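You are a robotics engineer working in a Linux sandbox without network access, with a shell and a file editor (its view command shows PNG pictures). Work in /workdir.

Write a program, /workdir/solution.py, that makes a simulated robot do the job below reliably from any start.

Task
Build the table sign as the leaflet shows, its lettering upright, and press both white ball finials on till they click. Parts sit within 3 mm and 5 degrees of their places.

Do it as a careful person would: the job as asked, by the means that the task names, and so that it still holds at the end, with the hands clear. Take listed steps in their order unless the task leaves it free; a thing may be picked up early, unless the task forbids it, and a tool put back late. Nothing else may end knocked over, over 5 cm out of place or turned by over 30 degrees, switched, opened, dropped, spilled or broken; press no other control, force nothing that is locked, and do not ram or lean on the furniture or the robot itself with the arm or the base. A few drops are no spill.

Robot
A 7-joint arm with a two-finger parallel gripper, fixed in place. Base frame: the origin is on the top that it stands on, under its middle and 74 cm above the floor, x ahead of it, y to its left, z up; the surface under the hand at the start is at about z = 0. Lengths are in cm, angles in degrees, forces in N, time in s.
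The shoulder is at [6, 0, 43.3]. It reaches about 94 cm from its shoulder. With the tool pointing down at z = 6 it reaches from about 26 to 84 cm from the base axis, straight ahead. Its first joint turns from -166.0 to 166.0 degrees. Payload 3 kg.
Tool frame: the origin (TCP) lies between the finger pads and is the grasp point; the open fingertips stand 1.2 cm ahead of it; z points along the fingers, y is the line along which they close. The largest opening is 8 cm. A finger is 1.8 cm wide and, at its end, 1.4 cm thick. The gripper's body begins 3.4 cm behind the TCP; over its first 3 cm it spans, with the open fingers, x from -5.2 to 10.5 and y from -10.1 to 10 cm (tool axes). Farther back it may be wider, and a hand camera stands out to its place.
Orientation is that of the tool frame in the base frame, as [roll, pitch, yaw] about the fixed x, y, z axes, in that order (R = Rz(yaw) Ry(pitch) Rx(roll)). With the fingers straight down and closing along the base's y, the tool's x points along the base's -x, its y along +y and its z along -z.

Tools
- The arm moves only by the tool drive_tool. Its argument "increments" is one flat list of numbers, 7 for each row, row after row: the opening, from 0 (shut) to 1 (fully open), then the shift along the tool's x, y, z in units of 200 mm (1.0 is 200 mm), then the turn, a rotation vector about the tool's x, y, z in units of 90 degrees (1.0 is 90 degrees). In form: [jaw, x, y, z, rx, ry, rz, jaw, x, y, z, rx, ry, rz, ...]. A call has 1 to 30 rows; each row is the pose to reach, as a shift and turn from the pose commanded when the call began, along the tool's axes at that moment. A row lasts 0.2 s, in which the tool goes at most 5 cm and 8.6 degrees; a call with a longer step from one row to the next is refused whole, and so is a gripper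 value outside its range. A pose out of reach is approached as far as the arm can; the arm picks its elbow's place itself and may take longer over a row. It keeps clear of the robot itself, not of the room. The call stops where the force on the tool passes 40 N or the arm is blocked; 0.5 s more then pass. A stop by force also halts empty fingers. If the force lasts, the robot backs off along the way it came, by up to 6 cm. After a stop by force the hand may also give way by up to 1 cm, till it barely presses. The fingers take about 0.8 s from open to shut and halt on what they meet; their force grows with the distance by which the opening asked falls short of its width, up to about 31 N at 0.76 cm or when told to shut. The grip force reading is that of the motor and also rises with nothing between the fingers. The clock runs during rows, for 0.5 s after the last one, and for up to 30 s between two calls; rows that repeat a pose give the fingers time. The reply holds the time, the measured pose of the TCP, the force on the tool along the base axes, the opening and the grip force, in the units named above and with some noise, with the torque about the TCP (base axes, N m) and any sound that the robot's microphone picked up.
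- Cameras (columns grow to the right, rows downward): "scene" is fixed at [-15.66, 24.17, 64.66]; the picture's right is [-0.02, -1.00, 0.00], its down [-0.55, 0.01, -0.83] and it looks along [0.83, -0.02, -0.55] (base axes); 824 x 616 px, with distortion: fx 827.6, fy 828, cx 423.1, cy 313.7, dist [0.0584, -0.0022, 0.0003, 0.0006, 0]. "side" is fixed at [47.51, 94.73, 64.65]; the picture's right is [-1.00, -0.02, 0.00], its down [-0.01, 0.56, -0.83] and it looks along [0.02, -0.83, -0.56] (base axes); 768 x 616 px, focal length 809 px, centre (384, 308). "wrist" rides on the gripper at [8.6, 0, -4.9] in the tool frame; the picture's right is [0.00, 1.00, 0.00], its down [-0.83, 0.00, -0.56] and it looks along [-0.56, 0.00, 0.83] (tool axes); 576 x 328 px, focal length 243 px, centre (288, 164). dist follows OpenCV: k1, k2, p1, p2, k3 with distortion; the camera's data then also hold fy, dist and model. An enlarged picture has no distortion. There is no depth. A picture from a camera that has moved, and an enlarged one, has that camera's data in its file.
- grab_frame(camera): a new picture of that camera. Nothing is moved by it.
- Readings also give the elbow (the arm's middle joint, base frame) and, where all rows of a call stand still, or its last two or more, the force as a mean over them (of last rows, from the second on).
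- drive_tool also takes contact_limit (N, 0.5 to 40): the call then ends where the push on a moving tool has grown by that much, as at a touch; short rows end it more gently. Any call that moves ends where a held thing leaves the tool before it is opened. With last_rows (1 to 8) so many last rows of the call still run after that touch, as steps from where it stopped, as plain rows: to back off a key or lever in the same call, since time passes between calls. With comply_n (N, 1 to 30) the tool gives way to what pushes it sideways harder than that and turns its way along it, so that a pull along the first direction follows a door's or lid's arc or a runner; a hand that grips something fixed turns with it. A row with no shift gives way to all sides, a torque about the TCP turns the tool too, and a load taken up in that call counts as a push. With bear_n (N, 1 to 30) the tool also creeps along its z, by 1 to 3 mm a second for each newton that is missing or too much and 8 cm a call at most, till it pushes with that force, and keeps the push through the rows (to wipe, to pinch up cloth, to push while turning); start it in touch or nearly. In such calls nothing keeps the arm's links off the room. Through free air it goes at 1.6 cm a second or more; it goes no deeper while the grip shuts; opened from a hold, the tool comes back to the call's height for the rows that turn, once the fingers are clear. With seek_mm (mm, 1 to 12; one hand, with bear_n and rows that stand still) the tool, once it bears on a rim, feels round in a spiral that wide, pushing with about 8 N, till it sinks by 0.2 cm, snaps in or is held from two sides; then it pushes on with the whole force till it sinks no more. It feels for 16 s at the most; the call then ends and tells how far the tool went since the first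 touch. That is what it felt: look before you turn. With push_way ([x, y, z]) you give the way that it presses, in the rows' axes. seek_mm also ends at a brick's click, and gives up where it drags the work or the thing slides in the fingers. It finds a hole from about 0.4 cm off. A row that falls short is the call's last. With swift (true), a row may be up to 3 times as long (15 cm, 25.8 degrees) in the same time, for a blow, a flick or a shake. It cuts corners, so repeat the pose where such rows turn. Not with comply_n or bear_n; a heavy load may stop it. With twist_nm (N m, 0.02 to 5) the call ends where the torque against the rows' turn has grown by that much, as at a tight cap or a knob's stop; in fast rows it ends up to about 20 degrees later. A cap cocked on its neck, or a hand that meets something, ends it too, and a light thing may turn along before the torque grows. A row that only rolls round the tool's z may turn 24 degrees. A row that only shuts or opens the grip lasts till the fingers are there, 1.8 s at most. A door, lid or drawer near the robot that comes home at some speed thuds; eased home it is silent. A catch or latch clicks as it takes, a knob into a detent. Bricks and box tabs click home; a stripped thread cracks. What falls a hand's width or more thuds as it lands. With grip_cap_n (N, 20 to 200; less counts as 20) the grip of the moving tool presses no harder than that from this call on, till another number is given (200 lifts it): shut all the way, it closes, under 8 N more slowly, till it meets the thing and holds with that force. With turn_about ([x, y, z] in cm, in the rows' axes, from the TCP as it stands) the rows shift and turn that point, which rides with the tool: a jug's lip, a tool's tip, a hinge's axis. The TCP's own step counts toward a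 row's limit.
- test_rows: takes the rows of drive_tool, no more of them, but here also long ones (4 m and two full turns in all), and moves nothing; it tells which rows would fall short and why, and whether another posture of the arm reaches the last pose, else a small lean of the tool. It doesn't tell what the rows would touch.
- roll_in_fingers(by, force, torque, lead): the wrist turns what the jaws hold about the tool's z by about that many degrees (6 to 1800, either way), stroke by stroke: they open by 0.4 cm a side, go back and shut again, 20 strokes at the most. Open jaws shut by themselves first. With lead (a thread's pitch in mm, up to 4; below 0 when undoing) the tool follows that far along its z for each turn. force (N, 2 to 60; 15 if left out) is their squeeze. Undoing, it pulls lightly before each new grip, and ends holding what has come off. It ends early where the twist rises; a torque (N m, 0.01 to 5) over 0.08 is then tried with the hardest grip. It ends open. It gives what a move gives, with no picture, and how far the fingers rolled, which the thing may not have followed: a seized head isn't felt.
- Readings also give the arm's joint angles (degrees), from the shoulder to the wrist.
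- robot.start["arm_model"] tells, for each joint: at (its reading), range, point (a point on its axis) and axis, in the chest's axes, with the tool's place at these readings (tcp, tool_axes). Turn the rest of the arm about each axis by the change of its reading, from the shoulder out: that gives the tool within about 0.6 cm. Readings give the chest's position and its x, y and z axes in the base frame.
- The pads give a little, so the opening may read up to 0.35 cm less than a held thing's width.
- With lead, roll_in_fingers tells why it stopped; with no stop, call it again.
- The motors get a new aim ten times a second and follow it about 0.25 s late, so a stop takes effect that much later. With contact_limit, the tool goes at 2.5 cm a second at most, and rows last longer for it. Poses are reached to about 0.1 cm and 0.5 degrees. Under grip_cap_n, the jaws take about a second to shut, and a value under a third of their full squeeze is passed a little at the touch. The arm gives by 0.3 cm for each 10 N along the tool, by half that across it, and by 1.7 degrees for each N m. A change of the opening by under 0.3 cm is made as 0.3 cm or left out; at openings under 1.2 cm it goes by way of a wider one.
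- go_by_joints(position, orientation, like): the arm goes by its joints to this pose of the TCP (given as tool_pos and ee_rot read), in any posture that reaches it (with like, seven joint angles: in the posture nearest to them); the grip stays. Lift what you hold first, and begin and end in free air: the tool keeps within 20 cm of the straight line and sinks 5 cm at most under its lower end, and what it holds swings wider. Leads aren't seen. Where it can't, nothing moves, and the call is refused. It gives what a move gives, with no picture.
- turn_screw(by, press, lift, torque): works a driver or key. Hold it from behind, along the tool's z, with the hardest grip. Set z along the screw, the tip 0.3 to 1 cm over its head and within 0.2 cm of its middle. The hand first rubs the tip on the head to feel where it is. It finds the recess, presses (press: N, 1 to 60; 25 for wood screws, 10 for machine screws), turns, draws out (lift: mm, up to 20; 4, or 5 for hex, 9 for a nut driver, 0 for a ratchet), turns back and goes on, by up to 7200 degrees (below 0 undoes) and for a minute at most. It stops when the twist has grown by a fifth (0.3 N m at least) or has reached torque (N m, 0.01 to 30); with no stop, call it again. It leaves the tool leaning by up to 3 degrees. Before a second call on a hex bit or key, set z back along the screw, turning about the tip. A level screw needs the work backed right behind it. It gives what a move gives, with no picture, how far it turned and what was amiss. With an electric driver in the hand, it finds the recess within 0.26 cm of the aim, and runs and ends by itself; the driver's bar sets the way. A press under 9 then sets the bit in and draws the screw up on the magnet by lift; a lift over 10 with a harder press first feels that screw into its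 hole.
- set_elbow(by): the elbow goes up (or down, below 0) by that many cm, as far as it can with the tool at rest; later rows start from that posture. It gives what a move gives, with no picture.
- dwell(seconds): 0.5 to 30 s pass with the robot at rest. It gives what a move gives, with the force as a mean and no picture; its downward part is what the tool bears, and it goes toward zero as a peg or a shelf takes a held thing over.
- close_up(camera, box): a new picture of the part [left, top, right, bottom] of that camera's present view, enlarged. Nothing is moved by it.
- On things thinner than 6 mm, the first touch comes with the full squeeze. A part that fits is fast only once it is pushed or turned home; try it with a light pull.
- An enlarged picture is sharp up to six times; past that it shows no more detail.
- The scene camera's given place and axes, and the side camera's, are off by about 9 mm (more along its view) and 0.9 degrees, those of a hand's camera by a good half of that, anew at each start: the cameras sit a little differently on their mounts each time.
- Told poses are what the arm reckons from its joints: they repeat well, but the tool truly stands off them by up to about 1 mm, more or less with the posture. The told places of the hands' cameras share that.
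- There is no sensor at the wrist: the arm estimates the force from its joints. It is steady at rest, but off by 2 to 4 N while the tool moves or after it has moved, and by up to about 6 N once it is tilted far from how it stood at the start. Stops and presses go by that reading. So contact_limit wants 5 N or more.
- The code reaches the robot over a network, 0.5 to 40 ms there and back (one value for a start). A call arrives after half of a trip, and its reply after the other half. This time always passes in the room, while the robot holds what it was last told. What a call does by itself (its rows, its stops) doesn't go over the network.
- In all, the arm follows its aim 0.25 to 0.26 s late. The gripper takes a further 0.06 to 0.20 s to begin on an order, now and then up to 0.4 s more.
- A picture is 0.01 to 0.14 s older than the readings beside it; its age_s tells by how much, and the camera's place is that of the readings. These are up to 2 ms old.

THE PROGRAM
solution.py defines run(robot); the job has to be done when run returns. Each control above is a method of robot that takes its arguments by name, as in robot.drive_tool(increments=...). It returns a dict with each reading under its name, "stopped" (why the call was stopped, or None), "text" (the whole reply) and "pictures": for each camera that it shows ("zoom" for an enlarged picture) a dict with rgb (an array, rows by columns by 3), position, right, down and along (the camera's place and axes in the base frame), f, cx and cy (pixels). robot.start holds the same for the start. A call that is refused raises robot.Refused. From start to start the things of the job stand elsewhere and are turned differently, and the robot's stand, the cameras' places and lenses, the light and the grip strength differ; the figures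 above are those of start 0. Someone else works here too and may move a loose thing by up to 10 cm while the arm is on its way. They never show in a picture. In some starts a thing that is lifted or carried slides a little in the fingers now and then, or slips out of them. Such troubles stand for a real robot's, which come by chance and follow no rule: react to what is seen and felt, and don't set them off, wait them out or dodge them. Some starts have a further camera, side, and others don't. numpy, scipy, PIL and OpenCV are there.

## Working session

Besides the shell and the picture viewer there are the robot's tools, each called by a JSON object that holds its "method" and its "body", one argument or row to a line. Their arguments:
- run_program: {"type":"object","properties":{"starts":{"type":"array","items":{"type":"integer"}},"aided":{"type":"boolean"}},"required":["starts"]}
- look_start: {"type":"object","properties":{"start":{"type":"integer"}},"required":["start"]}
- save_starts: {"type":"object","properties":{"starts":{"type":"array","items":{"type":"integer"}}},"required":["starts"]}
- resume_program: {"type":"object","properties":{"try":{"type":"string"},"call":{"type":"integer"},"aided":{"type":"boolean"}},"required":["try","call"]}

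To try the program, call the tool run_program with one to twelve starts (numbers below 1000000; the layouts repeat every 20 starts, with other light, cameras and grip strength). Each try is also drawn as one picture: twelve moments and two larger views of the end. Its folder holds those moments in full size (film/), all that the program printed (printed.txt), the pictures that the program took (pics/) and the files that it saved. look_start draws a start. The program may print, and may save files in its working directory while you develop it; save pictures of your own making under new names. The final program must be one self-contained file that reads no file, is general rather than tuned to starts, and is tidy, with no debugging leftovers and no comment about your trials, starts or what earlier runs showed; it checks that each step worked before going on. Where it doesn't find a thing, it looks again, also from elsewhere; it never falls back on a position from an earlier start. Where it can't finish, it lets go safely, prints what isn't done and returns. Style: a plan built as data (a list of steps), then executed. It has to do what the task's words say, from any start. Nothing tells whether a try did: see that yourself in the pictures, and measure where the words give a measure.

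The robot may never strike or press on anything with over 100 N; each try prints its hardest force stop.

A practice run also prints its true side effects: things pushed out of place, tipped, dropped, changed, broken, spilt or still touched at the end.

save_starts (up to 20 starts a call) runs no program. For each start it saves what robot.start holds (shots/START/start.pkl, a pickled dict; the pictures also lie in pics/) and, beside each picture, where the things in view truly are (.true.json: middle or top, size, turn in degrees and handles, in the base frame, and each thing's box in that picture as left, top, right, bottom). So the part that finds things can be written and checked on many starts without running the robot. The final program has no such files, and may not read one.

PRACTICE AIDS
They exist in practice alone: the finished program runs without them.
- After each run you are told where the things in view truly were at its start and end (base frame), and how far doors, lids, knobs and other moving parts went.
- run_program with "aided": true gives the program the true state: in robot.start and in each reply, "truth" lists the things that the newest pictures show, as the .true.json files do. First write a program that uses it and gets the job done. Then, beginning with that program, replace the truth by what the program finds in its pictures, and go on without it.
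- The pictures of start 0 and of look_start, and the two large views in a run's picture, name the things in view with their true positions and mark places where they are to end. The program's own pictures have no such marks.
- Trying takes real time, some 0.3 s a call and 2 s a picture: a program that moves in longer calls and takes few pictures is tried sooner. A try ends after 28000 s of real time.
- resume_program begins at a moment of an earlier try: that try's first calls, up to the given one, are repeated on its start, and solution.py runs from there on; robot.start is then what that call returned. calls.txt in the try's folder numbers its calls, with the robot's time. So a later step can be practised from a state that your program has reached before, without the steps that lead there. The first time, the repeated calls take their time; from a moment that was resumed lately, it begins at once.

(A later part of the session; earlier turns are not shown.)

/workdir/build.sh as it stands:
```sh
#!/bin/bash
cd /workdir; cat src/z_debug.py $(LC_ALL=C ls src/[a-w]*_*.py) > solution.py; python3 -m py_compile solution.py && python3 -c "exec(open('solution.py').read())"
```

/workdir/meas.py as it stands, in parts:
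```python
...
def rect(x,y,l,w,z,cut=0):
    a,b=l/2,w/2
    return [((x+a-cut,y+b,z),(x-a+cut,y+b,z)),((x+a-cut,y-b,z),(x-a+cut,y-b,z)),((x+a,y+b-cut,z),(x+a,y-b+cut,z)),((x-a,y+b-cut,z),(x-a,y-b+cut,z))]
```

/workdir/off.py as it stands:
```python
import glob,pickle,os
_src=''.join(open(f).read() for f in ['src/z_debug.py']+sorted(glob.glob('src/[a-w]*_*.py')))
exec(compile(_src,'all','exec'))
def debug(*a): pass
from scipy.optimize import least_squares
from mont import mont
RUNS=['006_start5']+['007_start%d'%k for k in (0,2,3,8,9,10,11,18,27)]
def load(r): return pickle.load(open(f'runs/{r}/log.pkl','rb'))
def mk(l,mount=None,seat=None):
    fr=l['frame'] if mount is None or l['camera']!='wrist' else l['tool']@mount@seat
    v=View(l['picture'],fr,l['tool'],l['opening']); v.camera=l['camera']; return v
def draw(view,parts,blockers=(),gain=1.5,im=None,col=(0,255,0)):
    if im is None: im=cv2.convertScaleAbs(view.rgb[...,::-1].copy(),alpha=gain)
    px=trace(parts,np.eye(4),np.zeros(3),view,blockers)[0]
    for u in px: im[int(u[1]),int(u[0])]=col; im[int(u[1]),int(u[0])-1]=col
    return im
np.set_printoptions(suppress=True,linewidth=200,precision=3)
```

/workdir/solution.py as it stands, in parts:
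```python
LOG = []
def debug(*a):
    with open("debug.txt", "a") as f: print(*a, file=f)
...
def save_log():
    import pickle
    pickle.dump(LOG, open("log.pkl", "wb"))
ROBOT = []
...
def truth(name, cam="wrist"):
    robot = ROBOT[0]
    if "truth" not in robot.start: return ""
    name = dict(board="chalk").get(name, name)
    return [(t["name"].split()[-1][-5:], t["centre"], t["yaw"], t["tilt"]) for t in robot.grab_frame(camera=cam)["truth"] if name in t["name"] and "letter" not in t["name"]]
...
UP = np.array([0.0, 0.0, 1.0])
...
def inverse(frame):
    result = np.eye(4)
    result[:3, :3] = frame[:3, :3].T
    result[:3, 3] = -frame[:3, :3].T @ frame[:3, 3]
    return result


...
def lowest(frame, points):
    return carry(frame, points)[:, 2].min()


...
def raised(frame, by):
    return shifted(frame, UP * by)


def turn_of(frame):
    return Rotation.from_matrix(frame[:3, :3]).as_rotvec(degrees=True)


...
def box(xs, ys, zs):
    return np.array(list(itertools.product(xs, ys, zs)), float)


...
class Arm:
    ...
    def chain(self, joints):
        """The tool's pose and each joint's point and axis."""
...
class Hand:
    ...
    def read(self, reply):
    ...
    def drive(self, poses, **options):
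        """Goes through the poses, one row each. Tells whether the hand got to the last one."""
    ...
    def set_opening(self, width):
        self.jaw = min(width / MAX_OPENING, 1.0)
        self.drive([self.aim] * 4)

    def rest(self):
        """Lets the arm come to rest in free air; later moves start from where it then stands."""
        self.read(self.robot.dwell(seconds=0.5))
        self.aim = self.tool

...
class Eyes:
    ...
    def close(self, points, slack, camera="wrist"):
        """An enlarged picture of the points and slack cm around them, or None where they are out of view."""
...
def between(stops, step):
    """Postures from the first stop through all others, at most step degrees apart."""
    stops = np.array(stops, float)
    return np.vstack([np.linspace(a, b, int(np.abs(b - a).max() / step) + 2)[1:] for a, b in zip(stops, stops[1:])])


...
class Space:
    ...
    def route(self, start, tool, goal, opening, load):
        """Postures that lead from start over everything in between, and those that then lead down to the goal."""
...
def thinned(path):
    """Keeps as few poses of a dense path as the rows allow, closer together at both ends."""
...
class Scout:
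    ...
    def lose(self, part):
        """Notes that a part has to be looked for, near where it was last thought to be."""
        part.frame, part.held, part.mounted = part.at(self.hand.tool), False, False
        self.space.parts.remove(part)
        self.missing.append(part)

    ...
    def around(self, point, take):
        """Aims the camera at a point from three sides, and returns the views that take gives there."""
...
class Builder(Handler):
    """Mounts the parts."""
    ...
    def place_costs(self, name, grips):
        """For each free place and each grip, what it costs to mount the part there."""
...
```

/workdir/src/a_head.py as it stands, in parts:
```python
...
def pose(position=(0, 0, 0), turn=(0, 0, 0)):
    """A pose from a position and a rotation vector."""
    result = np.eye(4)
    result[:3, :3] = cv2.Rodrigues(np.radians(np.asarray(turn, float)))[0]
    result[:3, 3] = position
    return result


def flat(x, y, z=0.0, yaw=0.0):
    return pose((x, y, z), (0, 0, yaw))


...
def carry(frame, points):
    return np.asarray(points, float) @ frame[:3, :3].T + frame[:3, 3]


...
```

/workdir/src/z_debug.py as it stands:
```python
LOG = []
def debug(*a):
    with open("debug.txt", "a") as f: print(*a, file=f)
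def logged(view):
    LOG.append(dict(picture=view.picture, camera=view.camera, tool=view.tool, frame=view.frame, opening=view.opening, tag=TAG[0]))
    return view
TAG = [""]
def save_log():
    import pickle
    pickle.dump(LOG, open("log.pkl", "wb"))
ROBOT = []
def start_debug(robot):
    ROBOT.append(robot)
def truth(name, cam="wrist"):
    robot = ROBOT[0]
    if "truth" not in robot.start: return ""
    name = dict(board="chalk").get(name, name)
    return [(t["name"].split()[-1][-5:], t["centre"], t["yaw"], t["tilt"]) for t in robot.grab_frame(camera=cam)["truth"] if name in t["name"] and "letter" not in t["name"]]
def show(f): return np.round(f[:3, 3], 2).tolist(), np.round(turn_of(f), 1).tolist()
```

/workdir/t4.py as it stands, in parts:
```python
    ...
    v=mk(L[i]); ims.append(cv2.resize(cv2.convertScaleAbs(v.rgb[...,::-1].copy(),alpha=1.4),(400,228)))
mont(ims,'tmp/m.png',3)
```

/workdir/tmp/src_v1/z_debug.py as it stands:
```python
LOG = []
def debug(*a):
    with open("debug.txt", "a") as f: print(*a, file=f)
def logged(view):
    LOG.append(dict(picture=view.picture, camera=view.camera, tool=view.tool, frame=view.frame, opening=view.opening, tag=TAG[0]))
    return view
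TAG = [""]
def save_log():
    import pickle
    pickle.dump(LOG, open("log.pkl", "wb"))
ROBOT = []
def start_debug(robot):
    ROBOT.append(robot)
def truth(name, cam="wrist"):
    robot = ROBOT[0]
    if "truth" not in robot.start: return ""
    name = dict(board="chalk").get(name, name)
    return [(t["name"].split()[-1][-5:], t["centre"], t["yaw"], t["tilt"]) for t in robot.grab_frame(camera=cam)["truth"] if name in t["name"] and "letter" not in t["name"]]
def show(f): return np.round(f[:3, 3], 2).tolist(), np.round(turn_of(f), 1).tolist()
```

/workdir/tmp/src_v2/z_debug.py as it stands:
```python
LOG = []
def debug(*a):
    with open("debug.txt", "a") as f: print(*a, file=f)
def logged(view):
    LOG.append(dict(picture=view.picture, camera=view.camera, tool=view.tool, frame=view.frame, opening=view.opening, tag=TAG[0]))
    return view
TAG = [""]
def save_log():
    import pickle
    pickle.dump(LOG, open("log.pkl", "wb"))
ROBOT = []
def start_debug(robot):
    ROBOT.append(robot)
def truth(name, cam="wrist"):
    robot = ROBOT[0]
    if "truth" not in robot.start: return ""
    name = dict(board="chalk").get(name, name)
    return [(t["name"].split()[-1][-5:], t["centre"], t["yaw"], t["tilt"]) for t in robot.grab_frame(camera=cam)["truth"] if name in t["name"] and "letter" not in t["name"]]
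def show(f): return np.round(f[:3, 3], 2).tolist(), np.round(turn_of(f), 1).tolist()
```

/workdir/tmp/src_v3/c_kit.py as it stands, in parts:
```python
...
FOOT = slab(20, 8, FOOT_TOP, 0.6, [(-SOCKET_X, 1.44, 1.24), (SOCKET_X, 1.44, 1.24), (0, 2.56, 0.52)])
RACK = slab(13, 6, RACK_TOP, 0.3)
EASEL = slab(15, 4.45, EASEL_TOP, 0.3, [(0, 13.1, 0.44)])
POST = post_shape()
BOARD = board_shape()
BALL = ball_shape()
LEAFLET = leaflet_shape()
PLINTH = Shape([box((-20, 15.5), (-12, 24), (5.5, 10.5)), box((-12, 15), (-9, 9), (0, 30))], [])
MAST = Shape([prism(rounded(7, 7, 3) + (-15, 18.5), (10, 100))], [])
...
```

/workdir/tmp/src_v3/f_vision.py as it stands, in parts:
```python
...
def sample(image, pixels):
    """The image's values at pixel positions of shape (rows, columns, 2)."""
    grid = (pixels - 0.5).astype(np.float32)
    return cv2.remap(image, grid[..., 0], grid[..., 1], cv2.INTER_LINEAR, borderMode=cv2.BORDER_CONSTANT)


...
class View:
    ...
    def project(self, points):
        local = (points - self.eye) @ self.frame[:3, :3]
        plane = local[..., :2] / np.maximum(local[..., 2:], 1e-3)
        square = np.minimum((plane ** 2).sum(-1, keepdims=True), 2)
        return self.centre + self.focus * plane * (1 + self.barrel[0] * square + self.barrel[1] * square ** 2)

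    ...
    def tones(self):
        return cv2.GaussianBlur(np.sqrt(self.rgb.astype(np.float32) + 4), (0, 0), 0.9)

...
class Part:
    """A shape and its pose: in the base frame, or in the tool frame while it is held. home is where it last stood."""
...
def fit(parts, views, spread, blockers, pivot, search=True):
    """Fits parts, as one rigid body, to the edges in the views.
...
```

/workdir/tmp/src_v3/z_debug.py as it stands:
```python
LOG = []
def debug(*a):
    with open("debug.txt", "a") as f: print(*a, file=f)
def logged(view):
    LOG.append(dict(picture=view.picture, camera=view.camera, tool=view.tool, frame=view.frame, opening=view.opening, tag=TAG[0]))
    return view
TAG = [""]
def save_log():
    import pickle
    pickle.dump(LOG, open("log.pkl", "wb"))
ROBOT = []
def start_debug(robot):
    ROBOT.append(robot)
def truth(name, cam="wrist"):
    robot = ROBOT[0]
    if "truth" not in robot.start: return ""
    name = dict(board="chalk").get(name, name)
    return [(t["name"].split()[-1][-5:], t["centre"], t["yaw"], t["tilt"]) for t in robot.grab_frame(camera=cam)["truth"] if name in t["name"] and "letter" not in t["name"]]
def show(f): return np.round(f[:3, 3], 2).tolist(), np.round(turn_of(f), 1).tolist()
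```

View /workdir/runs/018_start104/film/11_390s.png

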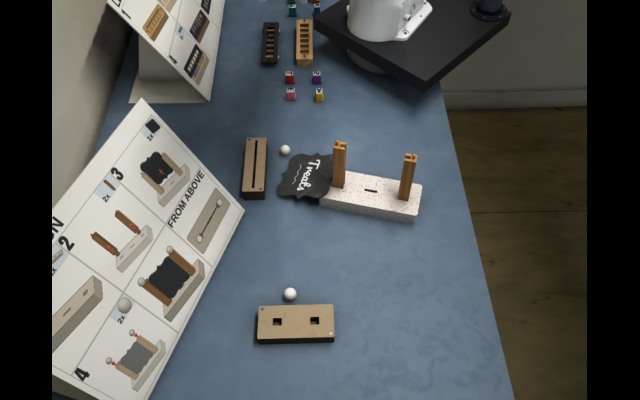

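```bash
cd /workdir && cat > x9.py <<'EOF'

# deliberate drop of the board on its way, then pictures
class Done(BaseException): pass
def drop_on_way(self, part):
    hand = self.hand
    rnd = np.random.default_rng(int(abs(ROBOT[0].start["tool_pos"][0]) * 100) + len(LOG))
    places, costs = self.place_costs(part.name, [inverse(part.frame)])
    host, seat = places[costs.argmin()]
    place = host.frame @ seat
    goal = raised(place, 20 - lowest(place, part.shape.corners)) @ inverse(part.frame)
    across, down = self.space.route(hand.joints, hand.aim, goal, hand.opening, part)
    poses = thinned([hand.aim, *self.arm.chain(between(across, 1))[0]])
    k = int(rnd.uniform(0.15, 1.0) * len(poses))
    k = min(k, 25)
    steps = [inverse(hand.aim) @ p for p in poses[:k + 3]]
    rows = [[0.0 if i < k else 0.1, *(s[:3, 3] / 20), *(turn_of(s) / 90)] for i, s in enumerate(steps)]
    hand.read(ROBOT[0].drive_tool(increments=np.ravel(rows).tolist()))
    hand.rest()
    hand.jaw = 0.2
    hand.drive([hand.aim] * 3)
    hand.set_opening(0)
    ROBOT[0].dwell(seconds=1.5)
    debug("DROPPED", k, len(poses), hand.tool[:3, 3].round(), truth("", "scene"))
_bring = Builder.bring
def bring(self, part):
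    if part.name == "board":
        drop_on_way(self, part)
        self.lose(part)
        import pickle
        pickle.dump(dict(parts=[(p.name, p.frame, p.mounted, p.home) for p in self.space.parts], missing=[(p.name, p.frame, p.mounted, p.home) for p in self.missing],
                         sites=self.space.sites, mount=self.eyes.mount, seat=self.eyes.seat, bearing=self.bearing, first=len(LOG), joints=self.hand.joints), open("state.pkl", "wb"))
        ROBOT[0].dwell(seconds=0.77)
        middle = part.middle() * (1, 1, 0) + 3 * UP
        self.around(middle, self.eyes.whole)
        t = truth("board", "wrist") or truth("board", "scene")
        debug("BOARD", t)
        if t:
            c = np.array(t[0][1])
            self.around(c, lambda: self.eyes.close(c + box((-8, 8), (-8, 8), (0,)), 1.5))
        save_log()
        raise Done
    return _bring(self, part)
Builder.bring = bring
_run = run
def run(robot):
    try: _run(robot)
    except Done: pass
EOF
./build.sh && cat x9.py >> solution.py
```

```text
(no output)
```

{"method": "run_program", "body": {
  "starts": [0,1,2,3,5,6,7,8,9,10,12,15],
  "aided": true
}}

```text
start 0: the program ran to its end; ended at 294 s after 224 calls; force stops 0; side effects: none; picture: runs/022_start0/film.png
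truly, at the start (base frame, cm): terrazzo sign foot middle [52.2, 25.7, 1.6], turned 105.0 degrees; grooved post middle [69.2, 40.4, 8.0], turned -45.0 degrees; grooved post middle [73.7, 35.9, 8.0], turned -45.0 degrees; treats chalkboard middle [52.7, 6.7, 7.2], turned -135.0 degrees; white ball finial middle [39.9, 17.5, 1.1], turned 147.0 degrees; white ball finial middle [67.5, 28.8, 1.1], turned 121.0 degrees; leaflet middle [77.7, 8.7, 13.3], turned -132.0 degrees; pink letter block middle [31.3, -4.5, 1.5], turned -135.0 degrees; red letter block middle [27.4, -9.0, 1.5], turned 45.0 degrees; yellow letter block middle [26.9, 0.7, 1.5], turned -45.0 degrees; leaflet middle [37.7, -39.2, 13.3], turned -135.0 degrees; purple letter block middle [22.8, -4.1, 1.5], turned -135.0 degrees
truly, at the end (base frame, cm): terrazzo sign foot middle [52.2, 25.7, 1.6], turned 105.0 degrees; grooved post middle [53.9, 19.3, 8.7], turned -76.0 degrees; grooved post middle [50.5, 32.1, 8.7], turned 104.0 degrees; treats chalkboard middle [75.5, 41.6, 2.0], turned 38.0 degrees; white ball finial middle [39.9, 17.5, 1.1], turned 147.0 degrees; white ball finial middle [67.5, 28.8, 1.1], turned 121.0 degrees; leaflet middle [77.7, 8.7, 13.3], turned -132.0 degrees
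Not done: slide the board down the grooves; put the first finial on; have the first finial click home; put the second finial on; have the second finial click home; check the finished sign.

start 1: the program ran to its end; ended at 404 s after 294 calls; force stops 0; side effects: none; picture: runs/022_start1/film.png
truly, at the start (base frame, cm): terrazzo sign foot middle [54.4, 24.3, 1.6], turned 127.0 degrees; grooved post middle [62.1, 40.4, 8.0], turned -45.0 degrees; grooved post middle [66.6, 35.9, 8.0], turned -45.0 degrees; treats chalkboard middle [45.6, 6.7, 7.2], turned -135.0 degrees; white ball finial middle [45.1, 19.5, 1.1], turned -17.0 degrees; white ball finial middle [33.4, 29.9, 1.1], turned -69.0 degrees; leaflet middle [74.9, 8.2, 13.3], turned -139.0 degrees; pink letter block middle [24.3, -4.5, 1.5], turned -135.0 degrees; yellow letter block middle [19.8, 0.7, 1.5], turned -45.0 degrees; red letter block middle [20.3, -9.0, 1.5], turned 45.0 degrees; purple letter block middle [15.7, -4.1, 1.5], turned -135.0 degrees
truly, at the end (base frame, cm): terrazzo sign foot middle [54.4, 24.3, 1.6], turned 127.0 degrees; grooved post middle [50.4, 29.6, 8.7], turned 127.0 degrees; grooved post middle [58.5, 19.1, 8.7], turned -53.0 degrees; treats chalkboard middle [51.5, 16.1, 7.7], turned -106.0 degrees; white ball finial middle [45.1, 19.5, 1.1], turned -17.0 degrees; white ball finial middle [33.4, 29.9, 1.1], turned -69.0 degrees; leaflet middle [74.9, 8.2, 13.3], turned -139.0 degrees
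Setback while trying to stand the first post in the foot: the post has slid far in the fingers.
Not done: slide the board down the grooves; put the first finial on; have the first finial click home; put the second finial on; have the second finial click home; check the finished sign.

start 2: the program ran to its end; ended at 344 s after 260 calls; force stops 0; side effects: none; picture: runs/022_start2/film.png
truly, at the start (base frame, cm): terrazzo sign foot middle [42.1, -17.1, 1.6], turned -22.0 degrees; grooved post middle [57.5, -20.3, 8.0], turned -90.0 degrees; grooved post middle [57.5, -26.7, 8.0], turned -90.0 degrees; treats chalkboard middle [22.0, -32.5, 7.2], turned -180.0 degrees; white ball finial middle [10.9, -29.5, 1.1], turned 143.0 degrees; white ball finial middle [26.5, -10.5, 1.1], turned 149.0 degrees
truly, at the end (base frame, cm): terrazzo sign foot middle [42.1, -17.1, 1.6], turned -22.0 degrees; grooved post middle [35.9, -14.5, 8.7], turned 158.0 degrees; grooved post middle [48.2, -19.6, 8.7], turned -22.0 degrees; treats chalkboard middle [37.6, -21.4, 2.7], turned 175.0 degrees; white ball finial middle [10.9, -29.5, 1.1], turned 143.0 degrees; white ball finial middle [26.5, -10.5, 1.1], turned 149.0 degrees
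Not done: slide the board down the grooves; put the first finial on; have the first finial click home; put the second finial on; have the second finial click home; check the finished sign.

start 3: the program ran to its end; ended at 300 s after 226 calls; force stops 0; side effects: none; picture: runs/022_start3/film.png
truly, at the start (base frame, cm): terrazzo sign foot middle [30.7, 64.5, 1.6], turned 93.0 degrees; grooved post middle [15.3, 67.5, 8.0], turned 0.0 degrees; grooved post middle [21.7, 67.5, 8.0], turned 0.0 degrees; treats chalkboard middle [27.5, 32.0, 7.2], turned -90.0 degrees; white ball finial middle [14.3, 40.9, 1.1], turned -5.0 degrees; white ball finial middle [22.1, 47.6, 1.1], turned -110.0 degrees
truly, at the end (base frame, cm): terrazzo sign foot middle [30.7, 64.5, 1.6], turned 93.0 degrees; grooved post middle [30.3, 71.1, 8.7], turned 93.0 degrees; grooved post middle [31.0, 57.9, 8.7], turned -87.0 degrees; treats chalkboard middle [27.5, 31.6, 7.2], turned -90.0 degrees; white ball finial middle [14.3, 40.9, 1.1], turned -5.0 degrees; white ball finial middle [22.1, 47.6, 1.1], turned -110.0 degrees; yellow letter block middle [13.5, 9.5, 1.5], turned 0.0 degrees; pink letter block middle [20.3, 9.0, 1.5], turned -90.0 degrees; red letter block middle [20.7, 3.0, 1.5], turned 90.0 degrees
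Not done: slide the board down the grooves; put the first finial on; have the first finial click home; put the second finial on; have the second finial click home; check the finished sign.

start 5: the program ran to its end; ended at 311 s after 226 calls; force stops 0; side effects: none; picture: runs/022_start5/film.png
truly, at the start (base frame, cm): terrazzo sign foot middle [15.5, 56.9, 1.6], turned -144.0 degrees; grooved post middle [20.3, 77.5, 8.0], turned 0.0 degrees; grooved post middle [26.7, 77.5, 8.0], turned 0.0 degrees; treats chalkboard middle [32.5, 42.0, 7.2], turned -90.0 degrees; white ball finial middle [19.1, 69.6, 1.1], turned 70.0 degrees; white ball finial middle [24.7, 30.8, 1.1], turned -38.0 degrees; yellow letter block middle [18.5, 19.5, 1.5], turned 0.0 degrees
truly, at the end (base frame, cm): terrazzo sign foot middle [15.5, 56.9, 1.6], turned -144.0 degrees; grooved post middle [20.9, 60.8, 8.7], turned 36.0 degrees; grooved post middle [10.2, 53.0, 8.7], turned -144.0 degrees; treats chalkboard middle [22.3, 46.1, 0.2], turned -103.0 degrees; white ball finial middle [19.1, 69.6, 1.1], turned 70.0 degrees; white ball finial middle [24.7, 30.8, 1.1], turned -38.0 degrees; yellow letter block middle [18.5, 19.5, 1.5], turned 0.0 degrees
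Not done: slide the board down the grooves; put the first finial on; have the first finial click home; put the second finial on; have the second finial click home; check the finished sign.

start 6: the program ran to its end; ended at 417 s after 292 calls; force stops 0; side effects: none; picture: runs/022_start6/film.png
truly, at the start (base frame, cm): terrazzo sign foot middle [22.5, 41.1, 1.6], turned 11.0 degrees; grooved post middle [20.3, 57.5, 8.0], turned 0.0 degrees; grooved post middle [26.7, 57.5, 8.0], turned 0.0 degrees; treats chalkboard middle [32.5, 22.0, 7.2], turned -90.0 degrees; white ball finial middle [16.8, 29.8, 1.1], turned 44.0 degrees; white ball finial middle [28.7, 31.2, 1.1], turned -136.0 degrees; pink letter block middle [25.3, -1.0, 1.5], turned -90.0 degrees
truly, at the end (base frame, cm): terrazzo sign foot middle [22.5, 41.1, 1.6], turned 11.0 degrees; grooved post middle [16.0, 39.8, 8.7], turned -168.0 degrees; grooved post middle [29.0, 42.5, 8.7], turned 12.0 degrees; treats chalkboard middle [24.3, 36.9, 3.2], turned -148.0 degrees; white ball finial middle [-0.4, 37.3, 1.1], turned 58.0 degrees; white ball finial middle [28.8, 31.2, 1.1], turned -136.0 degrees; leaflet middle [55.8, 56.7, 13.3], turned -90.0 degrees
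Not done: slide the board down the grooves; put the first finial on; have the first finial click home; put the second finial on; have the second finial click home; check the finished sign.

start 7: the program ran to its end; ended at 307 s after 231 calls; force stops 0; side effects: none; picture: runs/022_start7/film.png
truly, at the start (base frame, cm): terrazzo sign foot middle [23.8, -61.1, 1.6], turned 30.0 degrees; grooved post middle [36.9, -65.6, 8.0], turned -135.0 degrees; grooved post middle [32.4, -70.2, 8.0], turned -135.0 degrees; treats chalkboard middle [3.2, -49.2, 7.2], turned 135.0 degrees; white ball finial middle [6.0, -28.6, 1.1], turned 75.0 degrees; white ball finial middle [32.5, -45.0, 1.1], turned 171.0 degrees
truly, at the end (base frame, cm): terrazzo sign foot middle [23.8, -61.2, 1.6], turned 30.0 degrees; grooved post middle [29.5, -57.8, 8.7], turned 30.0 degrees; grooved post middle [18.0, -64.5, 8.7], turned -150.0 degrees; treats chalkboard middle [8.2, -61.9, 2.1], turned -152.0 degrees; white ball finial middle [6.0, -28.6, 1.1], turned 75.0 degrees; white ball finial middle [32.5, -45.0, 1.1], turned 171.0 degrees; pink letter block middle [-8.0, -27.8, 1.5], turned 135.0 degrees; yellow letter block middle [-2.8, -23.3, 1.5], turned -135.0 degrees; red letter block middle [-12.5, -23.8, 1.5], turned -45.0 degrees; purple letter block middle [-7.6, -19.2, 1.5], turned 135.0 degrees
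Not done: slide the board down the grooves; put the first finial on; have the first finial click home; put the second finial on; have the second finial click home; check the finished sign.

start 8: the program ran to its end; ended at 449 s after 337 calls; force stops 0; side effects: none; picture: runs/022_start8/film.png
truly, at the start (base frame, cm): terrazzo sign foot middle [35.6, 17.5, 1.6], turned 82.0 degrees; grooved post middle [51.5, 29.8, 8.0], turned -45.0 degrees; grooved post middle [56.0, 25.3, 8.0], turned -45.0 degrees; treats chalkboard middle [35.0, -3.9, 7.2], turned -135.0 degrees; white ball finial middle [34.1, -11.5, 1.1], turned -89.0 degrees; white ball finial middle [27.2, -1.5, 1.1], turned -21.0 degrees; leaflet middle [65.9, 10.0, 13.3], turned -149.0 degrees
truly, at the end (base frame, cm): terrazzo sign foot middle [35.6, 17.5, 1.6], turned 82.0 degrees; grooved post middle [34.6, 10.9, 8.7], turned -99.0 degrees; grooved post middle [36.6, 24.0, 8.7], turned 82.0 degrees; treats chalkboard middle [33.2, -4.4, 3.2], turned 168.0 degrees; white ball finial middle [34.1, -11.5, 1.1], turned -89.0 degrees; white ball finial middle [27.2, -1.4, 1.1], turned -21.0 degrees; pink letter block middle [13.6, -15.1, 1.5], turned -135.0 degrees; yellow letter block middle [9.2, -9.9, 1.5], turned -45.0 degrees; red letter block middle [9.7, -19.6, 1.5], turned 45.0 degrees; leaflet middle [65.9, 10.0, 13.3], turned -149.0 degrees
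Setback while trying to stand the second post in the foot: the post has slid far in the fingers.
Not done: slide the board down the grooves; put the first finial on; have the first finial click home; put the second finial on; have the second finial click home; check the finished sign.

start 9: the program ran to its end; ended at 321 s after 240 calls; force stops 0; side effects: none; picture: runs/022_start9/film.png
truly, at the start (base frame, cm): terrazzo sign foot middle [40.5, 15.8, 1.6], turned -101.0 degrees; grooved post middle [58.5, 29.8, 8.0], turned -45.0 degrees; grooved post middle [63.1, 25.3, 8.0], turned -45.0 degrees; treats chalkboard middle [42.1, -3.9, 7.2], turned -135.0 degrees; white ball finial middle [28.8, 7.5, 1.1], turned 18.0 degrees; white ball finial middle [47.9, 5.2, 1.1], turned -49.0 degrees; leaflet middle [61.6, -4.6, 13.3], turned -132.0 degrees
truly, at the end (base frame, cm): terrazzo sign foot middle [40.5, 15.8, 1.6], turned -101.0 degrees; grooved post middle [39.3, 9.3, 8.7], turned -101.0 degrees; grooved post middle [41.8, 22.4, 8.7], turned 79.0 degrees; treats chalkboard middle [36.4, 1.1, 3.3], turned -131.0 degrees; white ball finial middle [28.8, 7.5, 1.1], turned 18.0 degrees; white ball finial middle [47.9, 5.2, 1.1], turned -49.0 degrees; leaflet middle [61.6, -4.6, 13.3], turned -132.0 degrees; pink letter block middle [20.7, -15.1, 1.5], turned -135.0 degrees; yellow letter block middle [16.3, -9.9, 1.5], turned -45.0 degrees; red letter block middle [16.8, -19.6, 1.5], turned 45.0 degrees; purple letter block middle [12.2, -14.7, 1.5], turned -135.0 degrees
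Not done: slide the board down the grooves; put the first finial on; have the first finial click home; put the second finial on; have the second finial click home; check the finished sign.

start 10: the program ran to its end; ended at 333 s after 257 calls; force stops 0; side effects: sign board is still touched; picture: runs/022_start10/film.png
truly, at the start (base frame, cm): terrazzo sign foot middle [10.1, 40.0, 1.6], turned 2.0 degrees; grooved post middle [15.3, 62.5, 8.0], turned 0.0 degrees; grooved post middle [21.7, 62.5, 8.0], turned 0.0 degrees; treats chalkboard middle [27.5, 27.0, 7.2], turned -90.0 degrees; white ball finial middle [39.4, 32.0, 1.1], turned 172.0 degrees; white ball finial middle [12.3, 58.2, 1.1], turned 10.0 degrees; leaflet middle [44.2, 58.9, 13.3], turned -90.0 degrees
truly, at the end (base frame, cm): terrazzo sign foot middle [10.1, 40.0, 1.6], turned 2.0 degrees; grooved post middle [16.8, 40.2, 8.7], turned 2.0 degrees; grooved post middle [3.4, 39.8, 8.7], turned -178.0 degrees; treats chalkboard middle [15.1, 15.9, 6.4], turned 89.0 degrees; white ball finial middle [39.4, 32.0, 1.1], turned 172.0 degrees; white ball finial middle [12.3, 58.2, 1.1], turned 10.0 degrees; pink letter block middle [20.3, 4.0, 1.5], turned -90.0 degrees
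Not done: slide the board down the grooves; put the first finial on; have the first finial click home; put the second finial on; have the second finial click home; check the finished sign.

start 12: the program ran to its end; ended at 318 s after 232 calls; force stops 0; side effects: none; picture: runs/022_start12/film.png
truly, at the start (base frame, cm): terrazzo sign foot middle [8.1, 58.8, 1.6], turned 175.0 degrees; grooved post middle [15.3, 72.5, 8.0], turned 0.0 degrees; grooved post middle [21.7, 72.5, 8.0], turned 0.0 degrees; treats chalkboard middle [27.5, 37.0, 7.2], turned -90.0 degrees; white ball finial middle [38.3, 27.7, 1.1], turned -143.0 degrees; white ball finial middle [28.4, 64.8, 1.1], turned -31.0 degrees
truly, at the end (base frame, cm): terrazzo sign foot middle [8.1, 58.8, 1.6], turned 175.0 degrees; grooved post middle [14.8, 58.3, 8.7], turned -5.0 degrees; grooved post middle [1.5, 59.4, 8.7], turned 175.0 degrees; treats chalkboard middle [13.2, 51.6, 2.4], turned -114.0 degrees; white ball finial middle [38.3, 27.7, 1.1], turned -143.0 degrees; white ball finial middle [28.4, 64.8, 1.1], turned -31.0 degrees
Not done: slide the board down the grooves; put the first finial on; have the first finial click home; put the second finial on; have the second finial click home; check the finished sign.

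start 15: the program ran to its end; ended at 322 s after 229 calls; force stops 0; side effects: none; picture: runs/022_start15/film.png
truly, at the start (base frame, cm): terrazzo sign foot middle [14.0, 46.7, 1.6], turned 175.0 degrees; grooved post middle [15.3, 62.5, 8.0], turned 0.0 degrees; grooved post middle [21.7, 62.5, 8.0], turned 0.0 degrees; treats chalkboard middle [27.5, 27.0, 7.2], turned -90.0 degrees; white ball finial middle [29.1, 47.8, 1.1], turned 19.0 degrees; white ball finial middle [-0.6, 45.0, 1.1], turned -21.0 degrees
truly, at the end (base frame, cm): terrazzo sign foot middle [14.0, 46.7, 1.6], turned 175.0 degrees; grooved post middle [7.1, 47.2, 8.7], turned 175.0 degrees; grooved post middle [21.0, 46.2, 8.8], turned -5.0 degrees; treats chalkboard middle [14.5, 46.6, 10.3], turned 177.0 degrees; white ball finial middle [29.1, 47.8, 1.1], turned 19.0 degrees; white ball finial middle [-0.6, 45.0, 1.1], turned -21.0 degrees; leaflet middle [47.0, 50.4, 13.3], turned -98.0 degrees
Not done: slide the board down the grooves; put the first finial on; have the first finial click home; put the second finial on; have the second finial click home; check the finished sign.
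```

```bash
cd /workdir && cat mont.py; for d in runs/022_start*; do echo $d $(grep -h "^BOARD" $d/debug.txt) $(grep -h "^DROPPED" $d/debug.txt | cut -c1-32); done; python3 - <<'EOF'
exec(open('off.py').read())
ims=[]
for k in (0,1,2,3,5,6,7,8,9,10,12,15):
    L=load(f'022_start{k}')
    im=cv2.convertScaleAbs(L[-3]['picture']['rgb'][...,::-1].copy(),alpha=1.3)
    im=cv2.resize(im,(432,246)); cv2.putText(im,str(k),(5,20),0,0.7,(0,255,255),2); ims.append(im)
cv2.imwrite('tmp/m.png',np.vstack([np.hstack(ims[i:i+3]) for i in range(0,12,3)]))
EOF
```

```text
import sys, cv2, numpy as np
def mont(files, out, cols=2, w=None):
    ims=[cv2.imread(f) if isinstance(f,str) else f for f in files]
    if w: ims=[cv2.resize(i,(w,int(i.shape[0]*w/i.shape[1])),interpolation=cv2.INTER_AREA) for i in ims]
    H=max(i.shape[0] for i in ims); W=max(i.shape[1] for i in ims)
    rows=(len(ims)+cols-1)//cols
    M=np.zeros((rows*H,cols*W,3),np.uint8)
    for k,i in enumerate(ims):
        r,c=divmod(k,cols); M[r*H:r*H+i.shape[0],c*W:c*W+i.shape[1]]=i
        if isinstance(files[k],str):
            cv2.putText(M,files[k].split('/')[-1][:-4],(c*W+4,r*H+14),0,0.45,(0,255,255),1)
    cv2.imwrite(out,M)
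if __name__=='__main__':
    mont(sys.argv[4:],sys.argv[1],int(sys.argv[2]),int(sys.argv[3]) or None)
runs/022_start0 BOARD [('board', [75.5, 41.6, 2.0], 38.0, 88)] DROPPED 10 15 [53. 23. 31.] [('f
runs/022_start1 BOARD [('board', [51.5, 16.1, 7.7], -106.0, 44)] DROPPED 9 19 [52. 15. 32.] [('fo
runs/022_start10 BOARD [('board', [15.1, 15.9, 6.4], 89.0, 169)] DROPPED 8 20 [21. 34. 31.] [('fo
runs/022_start12 BOARD [('board', [13.2, 51.6, 2.4], -114.0, 84)] DROPPED 9 20 [20. 49. 31.] [('fo
runs/022_start15 BOARD [('board', [14.5, 46.6, 10.3], 177.0, 4)] DROPPED 19 21 [14. 47. 31.] [('f
runs/022_start2 BOARD [('board', [37.6, -21.4, 2.7], 175.0, 70)] DROPPED 9 14 [ 40. -20. 31.] [(
runs/022_start3 BOARD [('board', [27.5, 31.6, 7.2], -90.0, 0)] DROPPED 3 16 [29. 35. 32.] [('fo
runs/022_start5 BOARD [('board', [22.3, 46.1, 0.2], -103.0, 90)] DROPPED 5 14 [27. 48. 31.] [('fo
runs/022_start6 BOARD [('board', [24.3, 36.9, 3.2], -148.0, 67)] DROPPED 13 18 [24. 39. 31.] [('f
runs/022_start7 BOARD [('board', [8.2, -61.9, 2.1], -152.0, 84)] DROPPED 7 18 [ 10. -55. 31.] [(
runs/022_start8 BOARD [('board', [33.2, -4.4, 3.2], 168.0, 90)] DROPPED 7 13 [37. 11. 31.] [('fo
runs/022_start9 BOARD [('board', [36.4, 1.1, 3.3], -131.0, 90)] DROPPED 2 12 [42. -4. 30.] [('fo
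```

View /workdir/tmp/m.png

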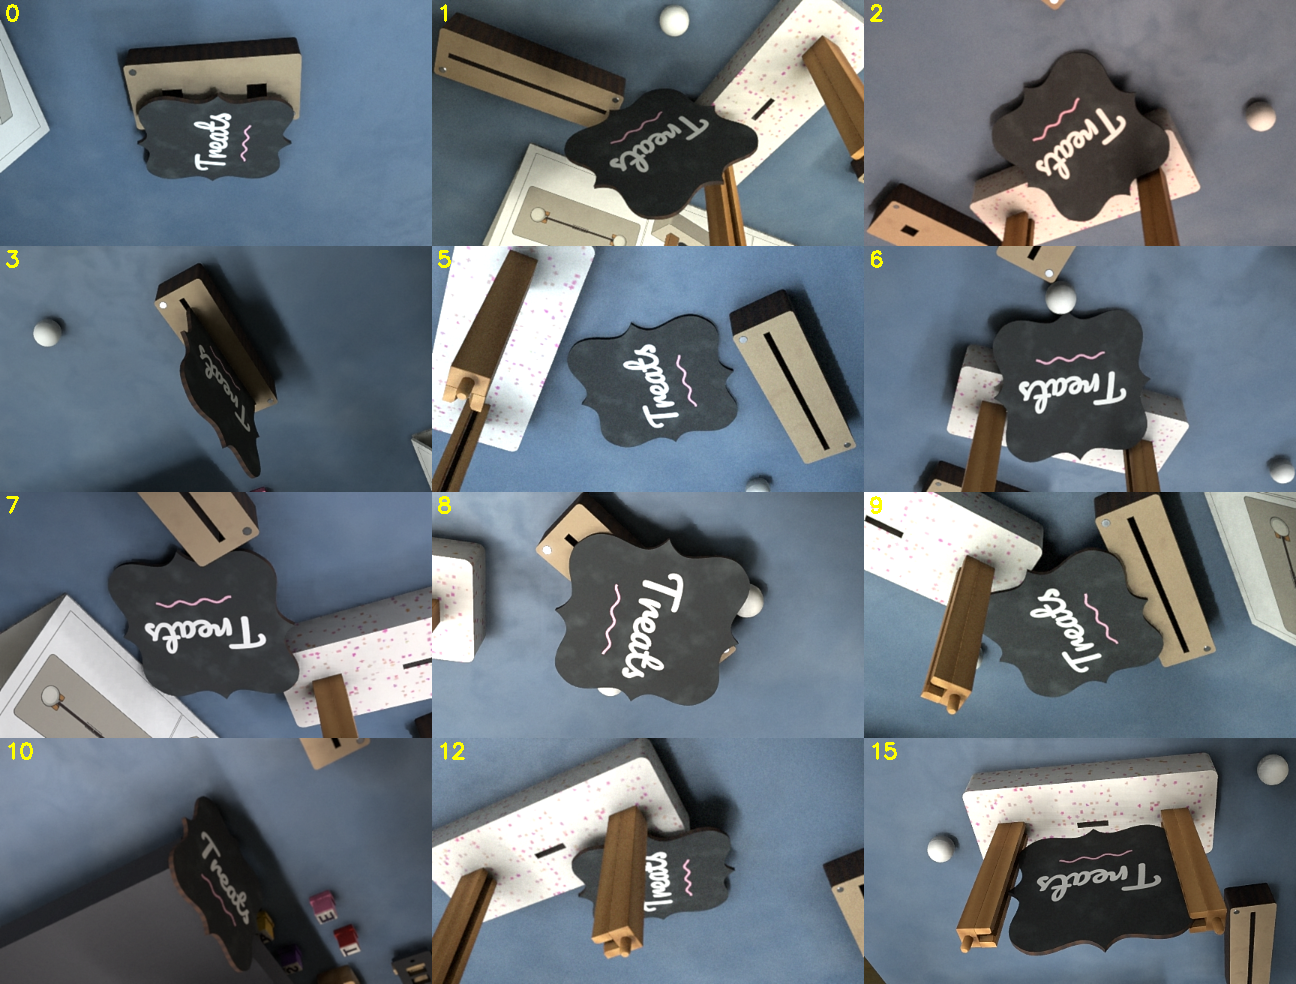

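```bash
cd /workdir && cat > bd.py <<'EOF'
exec(open('off.py').read())
import ast
KS=(0,1,2,3,5,6,7,8,9,10,12,15)
SH=dict(plinth=PLINTH,mast=MAST,foot=FOOT,rack=RACK,easel=EASEL,post=POST,board=BOARD,finial=BALL,leaflet=LEAFLET)
def case(k,run='022'):
    d=f'runs/{run}_start{k}'; st=pickle.load(open(d+'/state.pkl','rb')); L=pickle.load(open(d+'/log.pkl','rb'))[st['first']:]
    parts=[Part(n,SH[n],f) for n,f,m,h in st['parts']]
    t=ast.literal_eval([l for l in open(d+'/debug.txt') if l.startswith('BOARD')][0][6:])[0]
    return st,parts,[mk(l) for l in L[:3]],[mk(l) for l in L[3:]],t
EOF
python3 - <<'EOF'
exec(open('bd.py').read())
st,parts,W,C,t=case(5)
best=None
for yaw in range(0,90,10):
    b=Part('board',BOARD,flat(*t[1],yaw)@pose(turn=(-90,0,0)))
    m=fit([b],C,(0.5,0.5,0.3,2,2,6),parts,b.middle())
    if best is None or m.quality>best[0]: best=m.quality,m.change@b.frame
print(best[0],show(best[1]))
s=np.arange(-7,7,0.025); X,Z=np.meshgrid(s,-s)
ims=[]
for r in range(4):
    f=best[1]@pose(turn=(0,90*r,0))
    P=carry(f,np.dstack([X,0*X-0.175,Z])); im=sample(C[0].rgb,C[0].project(P))[...,::-1].copy()
    for k in range(0,560,40): im[k,::2]=(0,160,0); im[::2,k]=(0,160,0)
    ims.append(im)
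    print(r,show(f))
cv2.imwrite('tmp/m.png',np.hstack([cv2.resize(i,(400,400),interpolation=cv2.INTER_AREA) for i in ims]))
pickle.dump(ims,open('tmp/rect.pkl','wb'))
rows=[]
for k in (1,7,10,12):
    st,parts,W,C,t=case(k); v=W[0]
    g=v.tones.mean(2)**2; o=cv2.morphologyEx(g,cv2.MORPH_OPEN,np.ones((7,7)))
    print(k,np.percentile(g,(2,10,50,90)).round())
    ink=np.clip(np.log(g/o)-0.3,0,1)
    rows.append(np.hstack([v.rgb[...,::-1],cv2.cvtColor((ink*255).astype(np.uint8),cv2.COLOR_GRAY2BGR)]))
cv2.imwrite('tmp/m2.png',cv2.resize(np.vstack(rows),None,fx=0.75,fy=0.75,interpolation=cv2.INTER_AREA))
EOF
```

```text
0.8650828937670015 ([22.29, 46.16, 0.22], [-89.4, 10.4, -10.6])
0 ([22.29, 46.16, 0.22], [-89.4, 10.4, -10.6])
1 ([22.29, 46.16, 0.22], [-62.3, 79.0, -79.0])
2 ([22.29, 46.16, 0.22], [-14.2, -120.4, 120.1])
3 ([22.29, 46.16, 0.22], [-75.1, -59.5, 59.2])
1 [ 14.  35. 107. 196.]
7 [  8.  50.  85. 120.]
10 [ 19.  32.  92. 127.]
12 [ 20.  36. 105. 134.]
```

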